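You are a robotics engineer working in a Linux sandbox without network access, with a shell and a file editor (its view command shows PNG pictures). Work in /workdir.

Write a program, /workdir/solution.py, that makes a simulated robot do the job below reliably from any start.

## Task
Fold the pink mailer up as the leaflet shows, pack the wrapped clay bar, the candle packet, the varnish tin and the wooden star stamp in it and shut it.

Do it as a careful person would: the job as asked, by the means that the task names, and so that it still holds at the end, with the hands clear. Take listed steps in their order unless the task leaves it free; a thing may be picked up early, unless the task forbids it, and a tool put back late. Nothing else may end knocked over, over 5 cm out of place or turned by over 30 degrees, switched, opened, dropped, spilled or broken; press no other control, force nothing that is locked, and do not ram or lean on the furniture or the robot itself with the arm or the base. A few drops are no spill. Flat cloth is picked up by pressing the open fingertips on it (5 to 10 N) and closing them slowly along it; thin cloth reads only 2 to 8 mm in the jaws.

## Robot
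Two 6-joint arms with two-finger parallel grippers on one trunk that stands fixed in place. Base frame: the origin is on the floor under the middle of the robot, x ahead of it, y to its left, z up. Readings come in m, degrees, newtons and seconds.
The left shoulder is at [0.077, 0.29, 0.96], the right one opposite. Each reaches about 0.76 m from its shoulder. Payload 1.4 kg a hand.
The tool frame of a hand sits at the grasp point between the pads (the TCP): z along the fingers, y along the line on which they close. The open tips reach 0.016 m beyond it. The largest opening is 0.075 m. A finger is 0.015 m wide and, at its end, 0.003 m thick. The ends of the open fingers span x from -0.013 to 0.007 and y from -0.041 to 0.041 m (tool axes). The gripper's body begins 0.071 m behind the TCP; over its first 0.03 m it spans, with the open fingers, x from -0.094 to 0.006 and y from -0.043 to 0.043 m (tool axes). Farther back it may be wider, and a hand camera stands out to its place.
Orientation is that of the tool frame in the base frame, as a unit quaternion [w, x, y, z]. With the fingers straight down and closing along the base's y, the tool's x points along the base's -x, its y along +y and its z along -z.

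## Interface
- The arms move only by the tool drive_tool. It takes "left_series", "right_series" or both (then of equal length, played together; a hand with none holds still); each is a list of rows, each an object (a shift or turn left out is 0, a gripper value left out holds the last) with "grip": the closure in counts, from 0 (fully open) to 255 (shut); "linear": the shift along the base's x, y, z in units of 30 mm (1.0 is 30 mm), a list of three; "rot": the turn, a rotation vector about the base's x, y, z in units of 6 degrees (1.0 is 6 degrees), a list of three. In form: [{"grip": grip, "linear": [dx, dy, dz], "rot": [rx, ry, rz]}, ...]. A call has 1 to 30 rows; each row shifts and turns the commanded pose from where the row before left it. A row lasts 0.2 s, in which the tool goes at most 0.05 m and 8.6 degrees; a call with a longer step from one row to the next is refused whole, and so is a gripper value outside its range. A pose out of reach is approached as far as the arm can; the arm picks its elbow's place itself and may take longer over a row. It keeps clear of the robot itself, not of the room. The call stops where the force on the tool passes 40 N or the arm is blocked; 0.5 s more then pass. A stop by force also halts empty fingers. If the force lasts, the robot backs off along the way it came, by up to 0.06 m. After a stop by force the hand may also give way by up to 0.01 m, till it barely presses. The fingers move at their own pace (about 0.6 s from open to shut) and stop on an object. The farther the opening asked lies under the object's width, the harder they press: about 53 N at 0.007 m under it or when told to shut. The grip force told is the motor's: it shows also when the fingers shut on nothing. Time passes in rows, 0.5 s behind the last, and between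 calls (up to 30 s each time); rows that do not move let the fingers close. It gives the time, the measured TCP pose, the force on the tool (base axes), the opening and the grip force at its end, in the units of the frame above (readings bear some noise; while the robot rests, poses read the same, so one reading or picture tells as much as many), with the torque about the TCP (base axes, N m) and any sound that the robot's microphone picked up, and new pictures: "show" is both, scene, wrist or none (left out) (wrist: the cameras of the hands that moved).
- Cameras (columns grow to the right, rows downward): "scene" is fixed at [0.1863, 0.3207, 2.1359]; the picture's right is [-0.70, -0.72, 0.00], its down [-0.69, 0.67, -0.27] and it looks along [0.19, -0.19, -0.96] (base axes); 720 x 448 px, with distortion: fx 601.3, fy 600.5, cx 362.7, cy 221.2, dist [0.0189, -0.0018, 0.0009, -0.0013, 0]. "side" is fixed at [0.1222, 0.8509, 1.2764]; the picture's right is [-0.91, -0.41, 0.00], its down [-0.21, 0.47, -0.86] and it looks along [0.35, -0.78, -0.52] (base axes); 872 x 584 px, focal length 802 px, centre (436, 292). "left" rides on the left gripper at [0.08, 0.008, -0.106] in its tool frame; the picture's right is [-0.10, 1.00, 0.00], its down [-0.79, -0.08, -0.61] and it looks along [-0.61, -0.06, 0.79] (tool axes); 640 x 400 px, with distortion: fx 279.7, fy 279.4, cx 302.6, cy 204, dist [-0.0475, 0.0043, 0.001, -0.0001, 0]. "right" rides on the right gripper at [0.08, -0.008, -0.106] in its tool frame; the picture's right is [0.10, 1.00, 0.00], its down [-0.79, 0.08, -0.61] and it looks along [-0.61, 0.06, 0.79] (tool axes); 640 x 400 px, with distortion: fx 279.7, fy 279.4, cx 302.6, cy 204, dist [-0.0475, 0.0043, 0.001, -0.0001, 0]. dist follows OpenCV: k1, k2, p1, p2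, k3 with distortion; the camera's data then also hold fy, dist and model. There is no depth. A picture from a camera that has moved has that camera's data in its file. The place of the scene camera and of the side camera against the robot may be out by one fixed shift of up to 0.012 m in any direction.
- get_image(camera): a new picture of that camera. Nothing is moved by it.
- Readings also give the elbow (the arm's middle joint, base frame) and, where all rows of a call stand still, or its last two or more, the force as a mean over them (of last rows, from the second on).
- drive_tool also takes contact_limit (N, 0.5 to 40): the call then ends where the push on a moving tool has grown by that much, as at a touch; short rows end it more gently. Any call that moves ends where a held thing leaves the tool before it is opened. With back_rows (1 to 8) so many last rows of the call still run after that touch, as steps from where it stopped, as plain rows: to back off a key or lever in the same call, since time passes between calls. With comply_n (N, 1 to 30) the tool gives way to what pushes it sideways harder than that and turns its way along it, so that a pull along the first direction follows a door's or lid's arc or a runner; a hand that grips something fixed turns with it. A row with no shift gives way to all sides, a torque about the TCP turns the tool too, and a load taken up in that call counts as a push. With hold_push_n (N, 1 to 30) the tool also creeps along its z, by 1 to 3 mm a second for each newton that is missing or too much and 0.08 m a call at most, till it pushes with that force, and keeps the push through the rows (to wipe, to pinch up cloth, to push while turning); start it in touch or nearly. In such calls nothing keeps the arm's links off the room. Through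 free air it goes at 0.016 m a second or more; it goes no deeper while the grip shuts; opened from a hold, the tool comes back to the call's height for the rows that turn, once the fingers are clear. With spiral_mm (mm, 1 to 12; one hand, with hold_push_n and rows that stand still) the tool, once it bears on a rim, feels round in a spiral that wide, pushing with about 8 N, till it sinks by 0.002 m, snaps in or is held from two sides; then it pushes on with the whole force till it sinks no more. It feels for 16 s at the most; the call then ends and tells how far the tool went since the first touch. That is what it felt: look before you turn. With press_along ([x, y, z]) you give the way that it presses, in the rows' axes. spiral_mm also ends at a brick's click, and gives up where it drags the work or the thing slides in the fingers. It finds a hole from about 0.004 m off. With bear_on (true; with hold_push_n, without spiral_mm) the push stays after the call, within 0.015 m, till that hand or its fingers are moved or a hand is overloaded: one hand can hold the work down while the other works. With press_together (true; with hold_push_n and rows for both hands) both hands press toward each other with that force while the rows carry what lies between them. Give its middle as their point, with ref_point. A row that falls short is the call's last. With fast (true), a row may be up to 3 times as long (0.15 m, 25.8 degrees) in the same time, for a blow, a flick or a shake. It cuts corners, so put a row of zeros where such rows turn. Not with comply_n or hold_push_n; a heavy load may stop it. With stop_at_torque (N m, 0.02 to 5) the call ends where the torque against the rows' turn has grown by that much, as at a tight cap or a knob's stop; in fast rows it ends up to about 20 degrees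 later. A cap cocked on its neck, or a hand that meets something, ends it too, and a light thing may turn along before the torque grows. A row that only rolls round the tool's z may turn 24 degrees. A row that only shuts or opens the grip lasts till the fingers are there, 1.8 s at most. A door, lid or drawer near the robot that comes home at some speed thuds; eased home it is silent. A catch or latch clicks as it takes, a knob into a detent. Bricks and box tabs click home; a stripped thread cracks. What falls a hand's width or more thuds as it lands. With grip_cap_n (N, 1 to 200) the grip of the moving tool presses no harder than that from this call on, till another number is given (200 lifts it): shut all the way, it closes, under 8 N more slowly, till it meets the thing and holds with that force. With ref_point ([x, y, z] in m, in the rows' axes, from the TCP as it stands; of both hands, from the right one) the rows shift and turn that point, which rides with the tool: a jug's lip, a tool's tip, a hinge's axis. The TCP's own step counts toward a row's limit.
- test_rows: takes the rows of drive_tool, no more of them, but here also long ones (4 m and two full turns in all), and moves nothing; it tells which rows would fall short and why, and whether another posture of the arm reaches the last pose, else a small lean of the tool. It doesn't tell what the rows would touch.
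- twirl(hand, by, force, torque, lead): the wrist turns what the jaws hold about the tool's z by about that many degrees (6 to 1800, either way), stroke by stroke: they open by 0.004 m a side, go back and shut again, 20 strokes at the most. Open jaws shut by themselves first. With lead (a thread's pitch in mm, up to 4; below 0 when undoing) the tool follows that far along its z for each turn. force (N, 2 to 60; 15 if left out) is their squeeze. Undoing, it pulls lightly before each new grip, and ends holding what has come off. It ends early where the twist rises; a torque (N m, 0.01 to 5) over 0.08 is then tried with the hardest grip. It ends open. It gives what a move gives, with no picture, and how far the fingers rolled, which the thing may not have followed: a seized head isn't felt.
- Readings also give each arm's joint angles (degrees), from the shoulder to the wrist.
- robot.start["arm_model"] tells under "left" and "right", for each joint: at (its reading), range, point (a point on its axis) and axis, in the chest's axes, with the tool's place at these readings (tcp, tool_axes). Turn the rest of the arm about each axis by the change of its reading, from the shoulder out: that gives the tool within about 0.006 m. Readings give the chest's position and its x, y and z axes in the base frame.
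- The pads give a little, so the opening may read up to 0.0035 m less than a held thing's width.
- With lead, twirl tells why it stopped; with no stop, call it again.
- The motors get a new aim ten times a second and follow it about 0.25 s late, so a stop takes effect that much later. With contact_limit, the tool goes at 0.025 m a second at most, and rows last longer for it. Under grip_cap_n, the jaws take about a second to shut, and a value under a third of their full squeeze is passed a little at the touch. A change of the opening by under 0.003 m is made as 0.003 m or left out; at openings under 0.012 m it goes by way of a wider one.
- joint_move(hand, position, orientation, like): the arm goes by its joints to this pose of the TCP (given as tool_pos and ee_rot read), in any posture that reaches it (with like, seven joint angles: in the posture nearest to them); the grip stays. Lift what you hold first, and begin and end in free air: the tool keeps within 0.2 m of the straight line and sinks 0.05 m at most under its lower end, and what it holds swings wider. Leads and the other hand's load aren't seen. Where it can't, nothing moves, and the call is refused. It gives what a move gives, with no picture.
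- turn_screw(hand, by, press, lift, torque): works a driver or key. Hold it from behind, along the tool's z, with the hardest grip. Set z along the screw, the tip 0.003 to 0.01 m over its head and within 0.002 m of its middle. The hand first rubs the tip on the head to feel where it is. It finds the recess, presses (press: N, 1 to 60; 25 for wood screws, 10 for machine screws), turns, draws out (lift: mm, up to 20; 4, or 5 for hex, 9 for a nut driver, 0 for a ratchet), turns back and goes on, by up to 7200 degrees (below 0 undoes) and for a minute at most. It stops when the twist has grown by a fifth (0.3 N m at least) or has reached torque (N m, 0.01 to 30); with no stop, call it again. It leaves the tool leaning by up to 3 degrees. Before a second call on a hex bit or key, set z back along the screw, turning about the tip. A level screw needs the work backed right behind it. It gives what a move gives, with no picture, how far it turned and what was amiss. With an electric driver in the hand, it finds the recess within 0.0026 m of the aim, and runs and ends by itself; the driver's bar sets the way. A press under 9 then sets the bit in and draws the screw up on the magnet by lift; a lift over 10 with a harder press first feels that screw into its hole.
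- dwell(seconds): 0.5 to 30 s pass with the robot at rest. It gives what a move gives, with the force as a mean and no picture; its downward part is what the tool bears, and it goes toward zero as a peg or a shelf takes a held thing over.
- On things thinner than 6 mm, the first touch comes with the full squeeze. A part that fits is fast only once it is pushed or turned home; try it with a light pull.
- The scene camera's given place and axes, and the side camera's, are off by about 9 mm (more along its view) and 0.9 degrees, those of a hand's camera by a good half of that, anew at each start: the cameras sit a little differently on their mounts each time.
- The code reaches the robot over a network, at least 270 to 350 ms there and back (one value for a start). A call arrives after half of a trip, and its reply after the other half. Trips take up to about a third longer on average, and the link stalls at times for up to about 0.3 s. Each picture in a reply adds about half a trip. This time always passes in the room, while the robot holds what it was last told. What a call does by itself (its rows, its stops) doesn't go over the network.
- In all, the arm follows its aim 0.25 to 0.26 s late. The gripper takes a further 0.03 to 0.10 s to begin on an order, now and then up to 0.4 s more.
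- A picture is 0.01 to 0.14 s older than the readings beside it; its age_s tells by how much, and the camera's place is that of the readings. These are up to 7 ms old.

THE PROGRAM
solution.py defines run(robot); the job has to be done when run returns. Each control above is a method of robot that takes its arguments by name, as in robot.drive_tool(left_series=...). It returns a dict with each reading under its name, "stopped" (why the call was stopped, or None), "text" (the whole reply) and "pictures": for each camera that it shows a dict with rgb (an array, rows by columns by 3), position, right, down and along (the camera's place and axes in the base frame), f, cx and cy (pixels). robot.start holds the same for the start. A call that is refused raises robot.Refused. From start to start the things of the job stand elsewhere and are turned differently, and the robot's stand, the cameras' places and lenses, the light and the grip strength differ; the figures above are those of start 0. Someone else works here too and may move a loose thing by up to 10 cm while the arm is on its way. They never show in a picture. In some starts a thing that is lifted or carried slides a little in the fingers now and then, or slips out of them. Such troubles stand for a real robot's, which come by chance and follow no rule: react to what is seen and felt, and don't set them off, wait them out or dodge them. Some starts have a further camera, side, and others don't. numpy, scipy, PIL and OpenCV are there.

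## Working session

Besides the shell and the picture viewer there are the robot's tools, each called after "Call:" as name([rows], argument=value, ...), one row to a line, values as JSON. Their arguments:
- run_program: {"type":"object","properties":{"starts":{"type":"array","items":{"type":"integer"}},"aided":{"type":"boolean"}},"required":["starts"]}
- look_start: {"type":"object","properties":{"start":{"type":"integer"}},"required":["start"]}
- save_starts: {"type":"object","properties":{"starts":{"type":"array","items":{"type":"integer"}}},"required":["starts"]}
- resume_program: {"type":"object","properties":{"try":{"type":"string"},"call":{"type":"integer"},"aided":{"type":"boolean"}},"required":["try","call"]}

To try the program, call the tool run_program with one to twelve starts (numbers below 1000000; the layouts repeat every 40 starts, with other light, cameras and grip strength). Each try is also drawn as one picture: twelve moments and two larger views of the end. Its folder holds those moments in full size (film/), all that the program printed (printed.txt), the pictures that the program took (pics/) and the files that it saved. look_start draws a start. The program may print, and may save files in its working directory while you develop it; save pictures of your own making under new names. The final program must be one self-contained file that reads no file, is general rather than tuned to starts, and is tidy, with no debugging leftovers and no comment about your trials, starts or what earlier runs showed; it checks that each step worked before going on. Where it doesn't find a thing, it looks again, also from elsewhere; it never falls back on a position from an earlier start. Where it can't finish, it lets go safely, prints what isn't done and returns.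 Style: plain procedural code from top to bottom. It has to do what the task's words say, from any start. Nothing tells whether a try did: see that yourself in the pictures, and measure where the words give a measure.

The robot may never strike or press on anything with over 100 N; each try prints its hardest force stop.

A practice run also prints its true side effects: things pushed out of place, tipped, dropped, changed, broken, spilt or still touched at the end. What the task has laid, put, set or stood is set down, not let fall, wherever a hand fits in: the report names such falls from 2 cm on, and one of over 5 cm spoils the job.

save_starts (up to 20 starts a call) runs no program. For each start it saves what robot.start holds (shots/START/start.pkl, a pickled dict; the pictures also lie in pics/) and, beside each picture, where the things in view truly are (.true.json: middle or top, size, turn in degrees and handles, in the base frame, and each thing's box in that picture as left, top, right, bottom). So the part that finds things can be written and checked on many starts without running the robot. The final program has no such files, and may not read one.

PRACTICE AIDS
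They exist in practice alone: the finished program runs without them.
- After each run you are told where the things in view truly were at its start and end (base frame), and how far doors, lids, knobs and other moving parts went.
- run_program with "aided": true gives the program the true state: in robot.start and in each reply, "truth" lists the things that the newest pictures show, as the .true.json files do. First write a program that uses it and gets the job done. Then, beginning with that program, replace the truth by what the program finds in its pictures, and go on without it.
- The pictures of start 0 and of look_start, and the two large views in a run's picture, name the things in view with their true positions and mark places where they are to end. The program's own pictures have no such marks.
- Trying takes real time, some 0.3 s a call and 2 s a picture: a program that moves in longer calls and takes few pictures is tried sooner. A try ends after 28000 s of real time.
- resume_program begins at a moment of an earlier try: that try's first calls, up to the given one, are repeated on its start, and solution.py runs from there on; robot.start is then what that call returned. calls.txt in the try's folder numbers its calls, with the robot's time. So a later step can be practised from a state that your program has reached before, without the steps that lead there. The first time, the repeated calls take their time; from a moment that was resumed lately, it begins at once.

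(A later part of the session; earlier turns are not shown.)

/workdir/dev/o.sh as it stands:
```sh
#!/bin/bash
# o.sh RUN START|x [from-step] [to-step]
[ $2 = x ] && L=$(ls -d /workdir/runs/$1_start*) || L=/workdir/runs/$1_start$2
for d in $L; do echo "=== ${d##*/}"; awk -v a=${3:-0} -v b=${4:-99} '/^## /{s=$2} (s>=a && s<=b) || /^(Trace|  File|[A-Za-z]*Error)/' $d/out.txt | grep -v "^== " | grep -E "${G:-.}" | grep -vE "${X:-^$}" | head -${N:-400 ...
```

```bash
cd /workdir; G="Setback|   at|Not done|folded, packed|passed its|Trace|Error" W=200 dev/o.sh 101 x | head -90; W=220 dev/o.sh 101 249 18 19 | cut -c1-220 | head -60; W=220 dev/o.sh 098 209 16 16 | cut -c1-220 | head -30
```

```text
=== 101_start203
The mailer is folded, packed and shut.
=== 101_start209
 ! 119 drive_tool stopped in row 8 (right hand): the force on the tool passed its limit at 42 N 
Setback: a move was cut short: stopped in row 6 (right hand): the arm was blocked
 at fold_lid_flaps:2068>bend_tuck:2024>cut_short:323
Setback: a move was cut short: stopped in row 14 (right hand): the arm was blocked
 at fold_lid_flaps:2068>bend_tuck:2021>cut_short:323
Setback: a move was cut short: stopped in row 14 (right hand): the arm was blocked
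 at fold_lid_flaps:2068>bend_tuck:2021>cut_short:323
Setback: a move was cut short: stopped in row 14 (right hand): the arm was blocked
 at fold_lid_flaps:2068>bend_tuck:2021>cut_short:323
Setback: a move was cut short: stopped in row 14 (right hand): the arm was blocked
 at fold_lid_flaps:2068>bend_tuck:2021>cut_short:323
Not done: fold the lid's flaps; shut the lid
=== 101_start242
The mailer is folded, packed and shut.
=== 101_start243
The mailer is folded, packed and shut.
=== 101_start244
Setback: the jaws have missed the front wall
 at raise_long_walls:1652>raise_front:1634>pinch:1451
Setback: the jaws have missed the front wall
 at raise_long_walls:1654>hold_by_front:1720>pinch:1451
The mailer is folded, packed and shut.
=== 101_start246
The mailer is folded, packed and shut.
=== 101_start247
 ! 133 drive_tool stopped in row 26 (left hand): the force on the tool passed its limit at 40 N 
The mailer is folded, packed and shut.
=== 101_start248
Setback: the jaws have missed the star stamp
 at pack:2232>put_in:1388>pick_up:1313
The mailer is folded, packed and shut.
=== 101_start249
Setback: a move was cut short: stopped in row 6 (right hand): the arm was blocked
 at clear_away:2207>park:1373>pick_up:1306>cut_short:323
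Setback: the jaws have missed the star stamp
 at pack:2232>put_in:1388>pick_up:1313
Setback: a move was cut short: stopped in row 14 (right hand): the arm was blocked
 at fold_lid_flaps:2068>bend_tuck:2021>cut_short:323
Setback: a move was cut short: stopped in row 6 (right hand): the arm was blocked
 at fold_lid_flaps:2068>bend_tuck:2024>cut_short:323
Setback: a move was cut short: stopped in row 6 (right hand): the arm was blocked
 at fold_lid_flaps:2068>bend_tuck:2024>cut_short:323
Setback: a move was cut short: stopped in row 4 (right hand): the arm was blocked
 at fold_lid_flaps:2068>bend_tuck:2024>cut_short:323
Setback: a move was cut short: stopped in row 6 (right hand): the arm was blocked
 at fold_lid_flaps:2068>bend_tuck:2024>cut_short:323
Not done: fold the lid's flaps; shut the lid
=== 101_start250
Setback: the star stamp has slipped out of the jaws
 at pack:2232>put_in:1393>carry:1329
The mailer is folded, packed and shut.
=== 101_start251
The mailer is folded, packed and shut.
=== 101_start252
The mailer is folded, packed and shut.
=== 101_start249
## 18 fold_lid_flaps
[577] unmoved -878 [-1.9 -3.3 0 ]
[579] pinch front wall |l [-48 -55 26] e[3 2 1] F[0 -1 -1] w2.2 | 
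[587] inspect v34 err[0.1 -1.6 0.5] {LID=-31 TK=4} || [431.8 2.3 -89.7] F=89 B=89 LFE=90 LBE=90 LO=90 LT=90 LI=90 RFE=90 RT=88
[590] pinch tuck flap |r [41 117 173] e[1 7 2] F[-2 4 -3] w2.2 | 
 ! 591 drive_tool stopped in row 14 (right hand): the arm was blocked
Setback: a move was cut short: stopped in row 14 (right hand): the arm was blocked
 at fold_lid_flaps:2068>bend_tuck:2021>cut_short:323
[592] setback |l [-50 -58 26] e[0 0 0] F[0 0 -1] w2.2 |r [41 112 134] e[0 0 0] F[0 0 0] w1.9 | dM[2 -1 0] F=89 B=89 LID=-50 TK=132 LFE=90 LBE=90 LO=90 LT=89 LI=90
[606] inspect v35 err[0.8 3.6 0.4] LID+15 TK-58 {LID=-14 TK=19 LW=-0 RW=-11} || [436.5 -29.6 -104.7] F=89 B=89 LID=-29 TK=76 LFE=90 LBE=90 LO=90 LT=89 LI=90
[609] unmoved 700 [-1.3 -6 0 ]
[611] pinch front wall |l [-48 -58 24] e[2 -1 -1] F[-1 -1 4] w2.2 | 
[619] inspect v36 err[-0.1 -0.7 -0.3] RW-11 {LID=-24 TK=50} || [424.9 0.2 -89.7] F=89 B=89 LFE=90 LBE=90 LO=90 LT=89 LI=90 RFE=90 RT=88
[622] pinch tuck flap |r [41 92 190] e[1 4 1] F[-1 1 -2] w2.2 | 
[624] tuck |r [43 110 124] e[3 -3 -18] F[-4 6 -5] w1.9 |l [-54 -59 23] e[-3 -3 -3] F[0 0 -12] w2.2 | dM[1 0 0] F=89 B=90 LID=-59 TK=138 LFE=90 LBE=90 LO=90 LT=89 LI=90
 ! 626 drive_tool stopped in row 6 (right hand): the arm was blocked
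Setback: a move was cut short: stopped in row 6 (right hand): the arm was blocked
 at fold_lid_flaps:2068>bend_tuck:2024>cut_short:323
[627] setback |l [-52 -57 24] e[0 0 0] F[0 0 -1] w2.2 |r [42 15 181] e[0 0 0] F[0 0 0] w1.9 | dM[1 0 0] F=89 TK=74 LFE=90 LBE=90 LO=90 LT=89 LI=90 RT=88
[641] inspect v37 err[-0.4 1.6 -0.3] TK-21 {LID=-10 TK=54 LW=4 RW=-0} || [424.8 1.2 -89.7] F=89 B=91 LID=-13 TK=74 LFE=90 LBE=90 LO=90 LT=89 LI=90
[644] unmoved -1764 [-6.4 -4.7 0 ]
[646] pinch front wall |l [-49 -59 24] e[1 -2 -2] F[-2 -1 4] w2.2 | 
[651] inspect v38 err[0.2 -0.8 0.1] TK-20 {LID=-10 TK=54} || [422.8 1.1 -90.7] F=89 B=91 TK=74 LFE=90 LBE=90 LO=90 LT=89 LI=90 RT=88
[654] pinch tuck flap |r [42 57 192] e[2 4 1] F[-3 3 -3] w2.2 | 
[656] tuck |r [43 112 126] e[3 -1 -16] F[-2 3 -4] w1.9 |l [-53 -59 22] e[-1 -2 -3] F[-1 -1 -9] w2.2 | dM[2 0 0] F=89 B=90 LID=-56 TK=136 LFE=90 LBE=90 LO=90 LT=89 LI=90
 ! 658 drive_tool stopped in row 6 (right hand): the arm was blocked
Setback: a move was cut short: stopped in row 6 (right hand): the arm was blocked
 at fold_lid_flaps:2068>bend_tuck:2024>cut_short:323
[659] setback |l [-51 -58 24] e[0 0 0] F[0 0 -1] w2.2 |r [43 16 179] e[0 0 0] F[0 0 0] w1.9 | dM[2 0 0] F=89 TK=72 LFE=90 LBE=90 LO=90 LT=89 LI=90 RT=88
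[673] inspect v39 err[-0.7 2.1 0.3] {LID=-8 TK=72 LW=4 RW=3} || [422.8 2.1 -90.7] F=89 B=91 LID=-10 TK=72 LFE=90 LBE=90 LO=90 LT=89 LI=90
[676] unmoved -172 [1.9 -6.2 0 ]
[678] pinch front wall |l [-49 -58 24] e[1 -1 -1] F[-2 -1 4] w2.2 | 
[684] inspect v40 err[-0.9 -1.3 0.1] F-6 {LID=-7 TK=73} || [420.8 2.1 -90.7] F=90 B=91 TK=72 LFE=90 LBE=90 LO=90 LT=89 LI=90 RT=88
[687] pinch tuck flap |r [43 45 182] e[3 3 0] F[-5 5 -3] w1.9 | 
 ! 688 drive_tool stopped in row 4 (right hand): the arm was blocked
Setback: a move was cut short: stopped in row 4 (right hand): the arm was blocked
 at fold_lid_flaps:2068>bend_tuck:2024>cut_short:323
[689] setback |l [-52 -57 23] e[0 0 0] F[0 0 -1] w2.2 |r [43 16 178] e[0 0 0] F[0 0 0] w1.9 | dM[1 0 0] F=90 LID=3 TK=70 LFE=90 LBE=90 LO=90 LT=89 LI=90 RT=88
[704] inspect v41 err[-0.1 2.6 0.1] F-6 {LID=-6 TK=71 LW=2 RW=-0} || [419.8 2 -90.7] F=90 B=91 LID=-8 TK=71 LFE=90 LBE=90 LO=90 LT=89 LI=90
[707] unmoved -201 [-1.7 -6.6 0 ]
[709] pinch front wall |l [-48 -57 22] e[2 0 -3] F[-2 -1 5] w2.2 | 
[715] inspect v42 err[-1.8 -0.3 -0.2] TK-12 {LID=-5 TK=59} || [419.8 2 -90.7] F=90 B=91 TK=71 LFE=90 LBE=90 LO=90 LT=89 LI=90 RT=88
[718] pinch tuck flap |r [42 44 188] e[2 2 0] F[-3 3 -3] w1.9 | 
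[720] tuck |r [42 113 130] e[2 -1 -12] F[-2 2 -4] w1.9 |l [-53 -58 20] e[0 -2 -5] F[-1 -1 -9] w2.2 | dM[0 -1 0] F=90 B=90 LID=-54 TK=135 LFE=90 LBE=90 LO=90 LT=89 LI=90
 ! 722 drive_tool stopped in row 6 (right hand): the arm was blocked
Setback: a move was cut short: stopped in row 6 (right hand): the arm was blocked
 at fold_lid_flaps:2068>bend_tuck:2024>cut_short:323
[723] setback |l [-51 -56 22] e[0 0 0] F[0 0 -1] w2.2 |r [42 16 179] e[0 0 0] F[0 0 0] w1.9 | dM[0 -1 0] F=90 LID=3 TK=70 LFE=90 LBE=90 LO=90 LT=89 LI=90 RT=88
Not done: fold the lid's flaps; shut the lid
[732] END | dM[0 -1 0] 
clock 1466.3 cpu 69.416378008
=== 098_start209
## 16 fold_lid_flaps
[570] unmoved -26 [1.1 -3.9 0 ]
[572] pinch front wall |l [-48 -58 26] e[2 -2 1] F[-3 -1 7] w2.2 | 
[581] inspect v32 err[0.4 -1.6 0.2] || [426.3 4 -89.8] F=89 B=89 LFE=90 LBE=90 LO=90 LT=89 LI=91 RFE=90 RT=88
[584] pinch tuck flap |r [41 110 181] e[1 8 7] F[-2 4 -3] w2.2 | 
[586] tuck |r [41 112 128] e[1 -2 -14] F[-3 5 -5] w2.2 |l [-51 -58 24] e[-3 0 -1] F[0 0 -12] w2.2 | dM[2 -2 0] F=89 B=88 LID=-54 TK=135 LFE=90 LBE=90 LO=90 LT=88 LI=91
 ! 588 drive_tool stopped in row 6 (right hand): the arm was blocked
Setback: a move was cut short: stopped in row 6 (right hand): the arm was blocked
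 at fold_lid_flaps:2037>bend_tuck:1993>cut_short:323
[589] setback |l [-50 -57 26] e[0 0 0] F[0 0 0] w2.2 |r [41 16 180] e[0 0 0] F[0 0 0] w2.2 | dM[2 -2 0] F=89 TK=72 LFE=90 LBE=90 LO=90 LT=88 LI=91 RT=88
[603] inspect v33 err[0.7 1.4 0.6] LID+7 TK-56 LW-7 || [428.3 4.1 -89.8] F=89 B=91 LID=-10 TK=72 LFE=90 LBE=90 LO=90 LT=88 LI=91
[606] unmoved -937 [-5 -1.4 0 ]
[608] pinch front wall |l [-48 -58 26] e[2 -1 0] F[-2 0 5] w2.2 | 
[614] inspect v34 err[-0.6 -1.1 0.2] TK-52 F-6 RW-8 || [427.3 4.1 -89.8] F=90 B=91 TK=72 LFE=90 LBE=90 LO=90 LT=88 LI=91 RT=88
[617] pinch tuck flap |r [45 66 182] e[5 8 -1] F[-2 4 -1] w2.2 | 
[619] tuck |r [44 116 135] e[4 2 -7] F[-1 1 -4] w2.2 |l [-52 -58 24] e[0 -2 -2] F[-1 0 -10] w2.2 | dM[1 0 0] F=90 B=90 LID=-48 TK=130 LFE=90 LBE=90 LO=90 LT=88 LI=91
[622] lid |r [43 15 174] e[3 -1 -6] F[1 -2 -4] w2.2 |l [-52 -58 24] e[0 -2 -2] F[-1 0 -10] w2.2 | dM[1 0 0] F=90 LID=9 TK=63 LFE=90 LBE=90 LO=90 LT=88 LI=91 RT=88
[629] inspect v35 err[-0.1 0 0.1] LW-7 RW-6 || [426.3 5 -89.8] LID=9 TK=63 LT=88 RFE=90 RBE=90 RO=90 RT=88 RI=92
[632] wing |l [-117 65 111] e[0 0 -6] F[1 0 -1] w32.0 | 
[633] wing |l [-116 66 112] e[-3 5 -4] F[2 -1 -1] w50.0 | 
[634] wing |l [-108 60 112] e[-3 2 -4] F[4 -2 -1] w63.7 | 
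[635] wing |l [-92 56 118] e[1 3 2] F[4 -1 -1] w69.8 | 
[636] wing |l [-73 47 118] e[6 -3 3] F[4 1 -1] w67.0 | 
[637] wing |l [-63 52 120] e[4 4 6] F[4 2 -2] w58.0 | 
[638] wing |l [-58 52 120] e[0 9 6] F[5 3 -2] w36.0 | 
[640] crimp |l [-58 48 118] e[3 0 3] F[-2 -1 0] w5.0 |r [47 16 173] e[5 0 -7] F[2 -4 -4] w2.2 | dM[-2 -4 1] B=91 LID=10 TK=62 LBE=90 LO=90 LT=88 LI=91 LW=172 RT=88
[645] left tuck |r [197 49 192] e[0 12 4] F[2 -4 3] w29.9 |l [-59 49 116] e[3 2 2] F[-1 0 -5] w4.7 | dM[-4 -8 -2] B=91 LID=9 TK=62 LFE=90 LBE=90 LO=90 LT=88 LI=91 LW=172
[648] wing |r [118 71 118] e[1 5 1] F[-1 -1 -2] w32.0 | 
[649] wing |r [117 70 119] e[4 8 2] F[-3 -2 -3] w49.7 | 
```

```bash
cd /workdir; sed -n 1,112p src/e_lid.py; sed -n 84,176p src/a_shape.py
```

```text
# ---------------------------------------------------------------- the lid

UPRIGHT = 5.0       # the lid's lean while its wings are folded


def lid_lean():
    return fold("back") + fold("lid") - 90


def on_lid(lid, x, way, ahead=0.0):
    """A point so far along the lid from its hinge, and so far ahead of its inner face."""
    radial, onward = ray(along(0, 1, 0), 90 + lid)
    return at(x, 57.5, 60.5) + way * radial + ahead * onward


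def by_tuck(lid, tuck, torque=0.0, own=0.0, press=0.0, width=0.0, x=-40.0, reach=20.0, **manner):
    """A waypoint for the jaws on the tuck flap; torque and own are what the lid's crease and its own take."""
    back = along(0, 1, 0)
    radial, onward = ray(back, 90 + lid)
    rod, force = reach * ray(back, 90 + lid + tuck)[0], (torque - own) / 109.5 * onward - press * radial
    return to(on_lid(lid, x, 109.5) + rod, leaning(back, -lid - tuck, 55, along(1, 0, 0)), width,
              np.r_[force, np.cross(force, rod) + own * np.cross(back, UP)], **manner)


def bend_tuck(hand):
    """Pinch the tuck flap on the lid that leans back, bend it well past square and raise the lid with it."""
    lid, tuck = lid_lean(), fold("tuck")
    if tuck < 35:
        drive(hand, [to(on_lid(lid, -190, 150), by_tuck(lid, 52)["axes"], OPEN, free=True),
                     to(on_lid(lid, -110, 135)), to(on_lid(lid, -40, 130))], step=15)
    else:
        drive(hand, [by_tuck(lid, tuck, width=40, x=-190, reach=32, free=True), by_tuck(lid, tuck, width=40, reach=32)], step=15)
    pinch(hand, "tuck flap", by_tuck(lid - 2, 54, -100, 150) if tuck < 35 else to(width=0))
    if tuck < 60:
        drive(hand, [by_tuck(-41, 91, -105, 205, 4), by_tuck(-44, 126, -125, 280, 4)], step=12, swing=5, rest=1)
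        rep('tuck', hand, other(hand), pic='scene')
        drive(hand, by_tuck(-18, 82, 50, 50, 5, reach=28), step=12, swing=5)
    drive(hand, by_tuck(UPRIGHT, 68, 170, 0, 5, reach=34), step=12, swing=5, rest=1)
    rep('lid', hand, other(hand), pic='scene')
    S["folds"].update(lid=90 + UPRIGHT - fold("back"), tuck=68.0)


def leave_tuck(hand):
    tip = tip_now(hand)[0]
    drive(hand, to(), rest=1)
    drive(hand, to(width=30), rest=2)
    drive(hand, [to(tip + along(-70, 0, 0)), to(tip + along(-150, 15, 15), by_tuck(UPRIGHT, 20)["axes"])])


def by_wing(beyond, ahead, width=70.0, push=(0, 0), **manner):
    """A waypoint for the leading finger's pad, so far beyond the wing's crease and so far ahead of the lid."""
    out, back, lid = along(-1, 0, 0), along(0, 1, 0), lid_lean()
    return to(on_lid(lid, -82 - beyond, 55, ahead - width / 2), leaning(back, -lid, 64, -out), width,
              push[0] * out + push[1] * ray(back, 90 + lid)[1], **manner)


def fold_wing(hand):
    """Push the left wing round with one finger and squeeze it against the lid, which the hand then holds."""
    drive(hand, [by_wing(100, -22, 20, free=True), by_wing(35, -22, 20)])
    more = np.zeros(3)
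    for angle, width in ((8, 32), (30, 50), (52, 64), (75, 70), (98, 68), (118, 58), (135, 36)):
        c, s = np.cos(np.radians(angle)), np.sin(np.radians(angle))
        more = strive(hand, by_wing(35 * c + 2 * s, 35 * s - 3 * c - 1, width, crease_torque(angle, 90) / 35 * np.array([-s, c])), more)
        rep('wing', hand)
    drive(hand, by_wing(-21, 3, 0), rest=3)
    rep('crimp', hand, other(hand), pic='scene')
    insist(3 < opening(hand) < 10, "the " + hand + " wing has slipped off the finger")
    drive(hand, to(push=np.r_[-6 * UP, 150 * np.cross(along(0, 1, 0), UP)]), rest=1)
    S["folds"][hand + " wing"] = 100.0


def leave_wing(hand):
    drive(hand, to())
    drive(hand, [by_wing(-21, 20, 36), by_wing(-6, 36, 56), by_wing(25, 36, 56), by_wing(100, 30, 56)], step=12)


def fold_lid_flaps():
    """The tuck flap comes first, as the folded wings would stop it; one hand always holds the lid for the other."""
    hand, helper = work_with("right")
    hold_at_station(helper, 89)
    inspect(hand, "lid", "tuck")
    bend_tuck(hand)
    follow_hold()
    release(15)
    inspect(helper, "lid")
    S["folds"]["lid"] -= max(0, lid_lean() - UPRIGHT - 7)      # the hand on the tuck flap lets it lean no further
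    work_with(helper)
    fold_wing(helper)
    work_with(hand)
    leave_tuck(hand)
    square_to(helper, along(0, 1, 0), on_lid(lid_lean(), 0, 55, 1.5))
    take_hold(helper)
    rep('left tuck', hand, helper, pic='scene')
    fold_wing(hand)
    leave_wing(hand)
    work_with(helper)
    follow_hold()
    shift_box(station(190) + [-5, 0, 17], helper)
    rep('shifted', hand, helper, pic='scene')
    leave_wing(helper)
    S["folds"]["lid"] = -4.0
    stand_aside(helper)
    inspect(hand, "lid", "tuck", "left wing", "right wing")
    insist(fold("tuck") > 50 and min(fold("left wing"), fold("right wing")) > 75, "the lid's flaps have not stayed folded")


def prop(hand):
    """Stand one fingertip on the table behind the box, with the other against its back wall."""
    axes = leaning(along(0, 1, 0), 21, 45, along(1, 0, 0))
    part, foot = CORNER + [0, np.sign(axes[:, 1] @ along(0, 1, 0)) * 35, 0], at(0, 124, 0)


# ---------------------------------------------------------------- getting about without touching anything

def beads(start, end, first, last, count):
    """A row of balls, each as place and radius."""
    start, end = np.r_[start, first], np.r_[end, last]
    return start + np.arange(count)[:, None] / (count - 1) * (end - start)


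# In the tool's axes, from the fingertips: the gripper with its camera, and one finger at the middle.
GRIPPER = np.vstack([beads((-44, 0, -182), (-44, 0, -120), 32, 32, 3), beads((-5, 0, -150), (80, 0, -126), 9, 18, 4)]
                    + [beads((x, -30, -102), (x, 30, -102), 17, 17, 3) for x in (-80, -44, -8)])
FINGER = np.vstack([beads((0, 2, -5), (-4, 10, -72), 5, 12, 6), beads((-22, 4, -30), (-84, 9, -76), 6, 11, 5)])
MARGINS = np.array([22.0, 25.0, 15.0, 12.0])      # to the things, the other arm, the table and the robot's body


def balls(arm, q, width):
    """The arm as balls: upper arm, forearm, wrist, gripper and fingers."""
    cal = arm["cal"]
    place, axes, p, lines = chain(arm, q + cal[:6] + sag(arm, q))
    bend = p[2] + 72 * turn(-42 * lines[2]) @ unit(p[3] - p[2])
    out = np.sign(lines[4] @ (p[4] - p[5])) * lines[4]
    hand = np.vstack([GRIPPER, FINGER + [0, width / 2, 0, 0], FINGER * [1, -1, 1, 1] - [0, width / 2, 0, 0]])
    hand[:, :3] = place + (hand[:, :3] + TIP) @ axes.T
    whole = np.vstack([beads(p[1], p[2], 42, 42, 6), beads(bend, p[3], 40, 34, 7), beads(p[3], p[4] - 40 * out, 34, 34, 3),
                       beads(p[4] + 10 * out, p[4] + 28 * out, 36, 36, 2), hand])
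    whole[:, :3] = (whole[:, :3] - BASE_PIVOT) @ turn(cal[6:9]).T + BASE_PIVOT + cal[9:12]
    return whole


def surroundings(hand, apart_from=None):
    """What a hand has to keep clear of: points on the things, and the other arm as it is and as it is told to be."""
    points = [S["fixtures"]] + [placed(item, SPECKLES[name]) for name, item in S["items"].items() if name != apart_from]
    if S["box"] is not None:
        points.append(mailer_points(S["box"], S["folds"]))
    arm = S[other(hand)]
    return cKDTree(np.vstack(points)), np.vstack([balls(arm, q, arm["width"]) for q in (arm["q"], arm["aim"])])


def clearances(arm, q, width, around):
    things, rival = around
    own = balls(arm, q, width)[4:]
    centre, radius = own[:, :3], own[:, 3]
    body = np.minimum(np.maximum(centre[:, 0] - 170, centre[:, 2] - 925), np.maximum(centre[:, 0] - 80, np.abs(centre[:, 1]) - 120))
    return np.array([(things.query(centre, distance_upper_bound=120)[0] - radius).min(),
                     (cdist(centre, rival[:, :3]) - radius[:, None] - rival[:, 3]).min(),
                     (centre[:, 2] - radius).min() - TABLE, (body - radius)[2:].min()])


def joint_steps(arm, stations, step, swing):
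    """Joint angles from station to station, no further apart than that for the fingertips."""
    rows = []
    for a, b in zip(stations, stations[1:]):
        poses = [chain(arm, a + (b - a) * k)[:2] for k in (0, 0.5, 1)]
        count = 2 * max(max(np.linalg.norm(u[0] - v[0]) / step, np.linalg.norm(turn_of(u[1] @ v[1].T)) / swing)
                        for u, v in zip(poses, poses[1:]))
        rows += list(np.linspace(a, b, int(max(count, np.abs(b - a).max() / swing / 1.5)) + 2)[1:])
    return rows


def find_route(hand, goal, width):
    """Stations between the arm's joint angles and the goal's that keep it clear, and by how much they fail to."""
    arm, around = S[hand], surroundings(hand)
    ends = [(q, chain(arm, q)[0], np.minimum(clearances(arm, q, width, around), MARGINS)) for q in (arm["q"], goal)]
    low, high = (arm["limits"] + [[4, -4], [4, -4], [16, -16], [4, -4], [4, -4], [4, -4]]).T

    def fault(vias):
        total = 0.0
        for q in joint_steps(arm, [arm["q"], *vias, goal], 30, 12)[:-1]:
            need = np.min([MARGINS] + [gaps - 4 + 0.2 * np.linalg.norm(chain(arm, q)[0] - place) for _, place, gaps in ends], 0)
            total += np.maximum(need - clearances(arm, q, width, around), 0).sum()
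        return total

    def drawn_back(q, back, up):
        place, axes = chain(arm, q)[:2]
        return np.clip(solve(arm, place - back * axes[:, 2] + up * UP, axes, q)[0], low, high)
    best, chance = (fault([]), []), np.random.default_rng(0)
    shifts = [(60, 40), (0, 90), (110, 0), (60, 120)]
    for attempt in range(200):
        if best[0] < 3:
            break
        if attempt < len(shifts):
            vias = [drawn_back(q, *shifts[attempt]) for q in (arm["q"], goal)]
            vias.insert(1, np.mean(vias, 0))
        else:
            vias = np.array(best[1] or np.linspace(arm["q"], goal, 5)[1:-1])
            nudge = chance.normal(size=6) * chance.choice([5, 12, 25])
            vias = list(np.clip(vias + np.outer(chance.random(3) < 0.6, nudge), low, high))
        best = min(best, (fault(vias), vias), key=lambda route: route[0])
    return best[1], best[0]
```

```bash
cd /workdir; cat src/e_lid.py
```

```text
# ---------------------------------------------------------------- the lid

UPRIGHT = 5.0       # the lid's lean while its wings are folded


def lid_lean():
    return fold("back") + fold("lid") - 90


def on_lid(lid, x, way, ahead=0.0):
    """A point so far along the lid from its hinge, and so far ahead of its inner face."""
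    radial, onward = ray(along(0, 1, 0), 90 + lid)
    return at(x, 57.5, 60.5) + way * radial + ahead * onward


def by_tuck(lid, tuck, torque=0.0, own=0.0, press=0.0, width=0.0, x=-40.0, reach=20.0, **manner):
    """A waypoint for the jaws on the tuck flap; torque and own are what the lid's crease and its own take."""
    back = along(0, 1, 0)
    radial, onward = ray(back, 90 + lid)
    rod, force = reach * ray(back, 90 + lid + tuck)[0], (torque - own) / 109.5 * onward - press * radial
    return to(on_lid(lid, x, 109.5) + rod, leaning(back, -lid - tuck, 55, along(1, 0, 0)), width,
              np.r_[force, np.cross(force, rod) + own * np.cross(back, UP)], **manner)


def bend_tuck(hand):
    """Pinch the tuck flap on the lid that leans back, bend it well past square and raise the lid with it."""
    lid, tuck = lid_lean(), fold("tuck")
    if tuck < 35:
        drive(hand, [to(on_lid(lid, -190, 150), by_tuck(lid, 52)["axes"], OPEN, free=True),
                     to(on_lid(lid, -110, 135)), to(on_lid(lid, -40, 130))], step=15)
    else:
        drive(hand, [by_tuck(lid, tuck, width=40, x=-190, reach=32, free=True), by_tuck(lid, tuck, width=40, reach=32)], step=15)
    pinch(hand, "tuck flap", by_tuck(lid - 2, 54, -100, 150) if tuck < 35 else to(width=0))
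    if tuck < 60:
        drive(hand, [by_tuck(-41, 91, -105, 205, 4), by_tuck(-44, 126, -125, 280, 4)], step=12, swing=5, rest=1)
        rep('tuck', hand, other(hand), pic='scene')
        drive(hand, by_tuck(-18, 82, 50, 50, 5, reach=28), step=12, swing=5)
    drive(hand, by_tuck(UPRIGHT, 68, 170, 0, 5, reach=34), step=12, swing=5, rest=1)
    rep('lid', hand, other(hand), pic='scene')
    S["folds"].update(lid=90 + UPRIGHT - fold("back"), tuck=68.0)


def leave_tuck(hand):
    tip = tip_now(hand)[0]
    drive(hand, to(), rest=1)
    drive(hand, to(width=30), rest=2)
    drive(hand, [to(tip + along(-70, 0, 0)), to(tip + along(-150, 15, 15), by_tuck(UPRIGHT, 20)["axes"])])


def by_wing(beyond, ahead, width=70.0, push=(0, 0), **manner):
    """A waypoint for the leading finger's pad, so far beyond the wing's crease and so far ahead of the lid."""
    out, back, lid = along(-1, 0, 0), along(0, 1, 0), lid_lean()
    return to(on_lid(lid, -82 - beyond, 55, ahead - width / 2), leaning(back, -lid, 64, -out), width,
              push[0] * out + push[1] * ray(back, 90 + lid)[1], **manner)


def fold_wing(hand):
    """Push the left wing round with one finger and squeeze it against the lid, which the hand then holds."""
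    drive(hand, [by_wing(100, -22, 20, free=True), by_wing(35, -22, 20)])
    more = np.zeros(3)
    for angle, width in ((8, 32), (30, 50), (52, 64), (75, 70), (98, 68), (118, 58), (135, 36)):
        c, s = np.cos(np.radians(angle)), np.sin(np.radians(angle))
        more = strive(hand, by_wing(35 * c + 2 * s, 35 * s - 3 * c - 1, width, crease_torque(angle, 90) / 35 * np.array([-s, c])), more)
        rep('wing', hand)
    drive(hand, by_wing(-21, 3, 0), rest=3)
    rep('crimp', hand, other(hand), pic='scene')
    insist(3 < opening(hand) < 10, "the " + hand + " wing has slipped off the finger")
    drive(hand, to(push=np.r_[-6 * UP, 150 * np.cross(along(0, 1, 0), UP)]), rest=1)
    S["folds"][hand + " wing"] = 100.0


def leave_wing(hand):
    drive(hand, to())
    drive(hand, [by_wing(-21, 20, 36), by_wing(-6, 36, 56), by_wing(25, 36, 56), by_wing(100, 30, 56)], step=12)


def fold_lid_flaps():
    """The tuck flap comes first, as the folded wings would stop it; one hand always holds the lid for the other."""
    hand, helper = work_with("right")
    hold_at_station(helper, 89)
    inspect(hand, "lid", "tuck")
    bend_tuck(hand)
    follow_hold()
    release(15)
    inspect(helper, "lid")
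    S["folds"]["lid"] -= max(0, lid_lean() - UPRIGHT - 7)      # the hand on the tuck flap lets it lean no further
    work_with(helper)
    fold_wing(helper)
    work_with(hand)
    leave_tuck(hand)
    square_to(helper, along(0, 1, 0), on_lid(lid_lean(), 0, 55, 1.5))
    take_hold(helper)
    rep('left tuck', hand, helper, pic='scene')
    fold_wing(hand)
    leave_wing(hand)
    work_with(helper)
    follow_hold()
    shift_box(station(190) + [-5, 0, 17], helper)
    rep('shifted', hand, helper, pic='scene')
    leave_wing(helper)
    S["folds"]["lid"] = -4.0
    stand_aside(helper)
    inspect(hand, "lid", "tuck", "left wing", "right wing")
    insist(fold("tuck") > 50 and min(fold("left wing"), fold("right wing")) > 75, "the lid's flaps have not stayed folded")


def prop(hand):
    """Stand one fingertip on the table behind the box, with the other against its back wall."""
    axes = leaning(along(0, 1, 0), 21, 45, along(1, 0, 0))
    part, foot = CORNER + [0, np.sign(axes[:, 1] @ along(0, 1, 0)) * 35, 0], at(0, 124, 0)
    drive(hand, [touch(foot + along(-130, 10, 70), axes, part=part, width=66, free=True),
                 touch(foot + along(0, 20, 10), axes, part=part, width=66), touch(foot + 6 * UP, axes, part=part, width=66, step=5),
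                 touch(foot, axes, -UP, part, 66, step=2.5), touch(foot, axes, -15 * UP, part, 66)], rest=1)
    rep('prop', hand, pic='scene')


def over_corner(lid, tuck, reach, spare=0.0, load=(0, 0)):
    """A waypoint with one fingertip so far down the tuck flap, and the other on the lid or so far off it."""
    back = along(0, 1, 0)
    onward, (flap, inward) = ray(back, 90 + lid)[1], ray(back, 90 + lid + tuck)
    corner = on_lid(lid, 0, 109.5)
    axes = leaning(back, np.interp(lid + tuck, [56, 84, 126, 160, 184], [-22, -7, -2, -12, -33]), 36, along(1, 0, 0))
    across = axes[:, 1] * np.sign(axes[:, 1] @ back)
    front = corner + reach * flap - 2 * inward
    width = min(OPEN, (front - corner + 2 * onward) @ onward / -(across @ onward) + spare)
    return touch(front + across * width / 2, axes, load[0] * onward + load[1] * inward, width=width)


# The lid's lean, the tuck flap's angle, the gap behind the rear finger, and the forces on lid and flap.
CLOSING = [(8, 76, 20, 0, 1.5), (20, 84, 14, 0, 2), (34, 92, 8, 0, 3), (42, 102, 2, 0.5, 4), (48, 112, 0, 1.5, 5),
           (55, 113, 0, 2.5, 5.5), (62, 113, 0, 3.5, 5.5), (68, 113, 0, 4, 5.5)] + 3 * [(71, 113, 0, 4, 5.5)]


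def guide_tuck_in(hand):
    """Bring the lid down with the tuck flap held back, till its end is inside the front wall; then press on the lid alone.

    A lid that is already half down gives way easily, so the finger then takes the flap near its end."""
    first, box, more = lid_lean(), S["box"], np.zeros(3)
    slack = np.clip((first - 5) / 35, 0, 1)
    start = over_corner(first, fold("tuck"), 23 + 19 * slack, 24)
    drive(hand, [to(start["tip"] + 40 * UP, start["axes"], start["width"], free=True), dict(start, step=8)])
    for lid, tuck, spare, down, inward in CLOSING:
        # The box gives way till it bears on the prop.
        S["box"] = box + np.interp(lid, [34, 48], [0, 6.5]) * along(0, 1, 0)
        reach, early = np.interp(lid, [0, 34], [23, 31]), slack * np.interp(lid, [42, 62], [1, 0])
        way = over_corner(max(lid, first + 0.15 * (tuck - 70)), tuck, reach + early * (42 - reach), spare + 8 * early, (down - early, inward))
        more = strive(hand, way, more) * (lid > 30)
        rep(f'close {lid, tuck} {more}', hand, pic='scene')
        if lid > 70 and astray(hand)[2] < 3:
            break
    tip, axes = tip_now(hand)
    rear = np.sign(axes[:, 1] @ along(0, 1, 0)) * np.array([0, 0.5, 0])
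    spot, width = tip + axes @ (CORNER + opening(hand) * rear), opening(hand)
    way = np.linalg.norm((spot - on_lid(0, 0, 0)) @ np.c_[along(0, 1, 0), UP])

    def pressing(lid, lean, wider, force):
        return touch(spot + on_lid(lid, 0, way) - on_lid(71, 0, way), leaning(along(0, 1, 0), lean, 36, along(1, 0, 0)),
                     -force * UP, CORNER + (width + wider) * rear, width + wider)
    for stage in ((71, -33, 0, 5.5), (71, -27, 4, 5.5), (72, -20, 9, 5.5), (75, -12, 14, 6), (82, -4, 20, 8), (90, 0, 24, 12)):
        drive(hand, pressing(*stage), step=4, swing=4, rest=1)
        rep(f'press {stage}', hand, pic='scene')
    let_go(hand)
    rep('pressed', hand, pic='scene')


def press_lid(hand):
    axes = leaning(along(0, 1, 0), 0, 25, along(1, 0, 0))
    drive(hand, [touch(on_lid(90, 0, 96, -60), axes), touch(on_lid(90, 0, 96, -22), axes),
                 touch(on_lid(90, 0, 96, -2), axes, -4 * UP, step=3), touch(on_lid(90, 0, 96, 0), axes, -14 * UP)], rest=2)
    rep('home', hand, pic='scene')
    insist(tip_now(hand)[0][2] < TABLE + 67, "the lid does not go home")
    let_go(hand)


def shut_lid():
    if fold("lid") < 60:
        work_with("left")
        prop("left")
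        work_with("right")
        guide_tuck_in("right")
        press_lid("right")
        let_go("left")
    else:
        work_with("right")
        drive("right", touch(on_lid(90, 0, 96, -80), leaning(along(0, 1, 0), 0, 25, along(1, 0, 0)), free=True))
        press_lid("right")
    S["folds"].update({"lid": 90.0, "tuck": 92.0})
    stand_aside("left")
    inspect("right", "lid", stances=LOW_VIEWS)
    insist(lid_lean() > 76, "the lid has not stayed shut")
```

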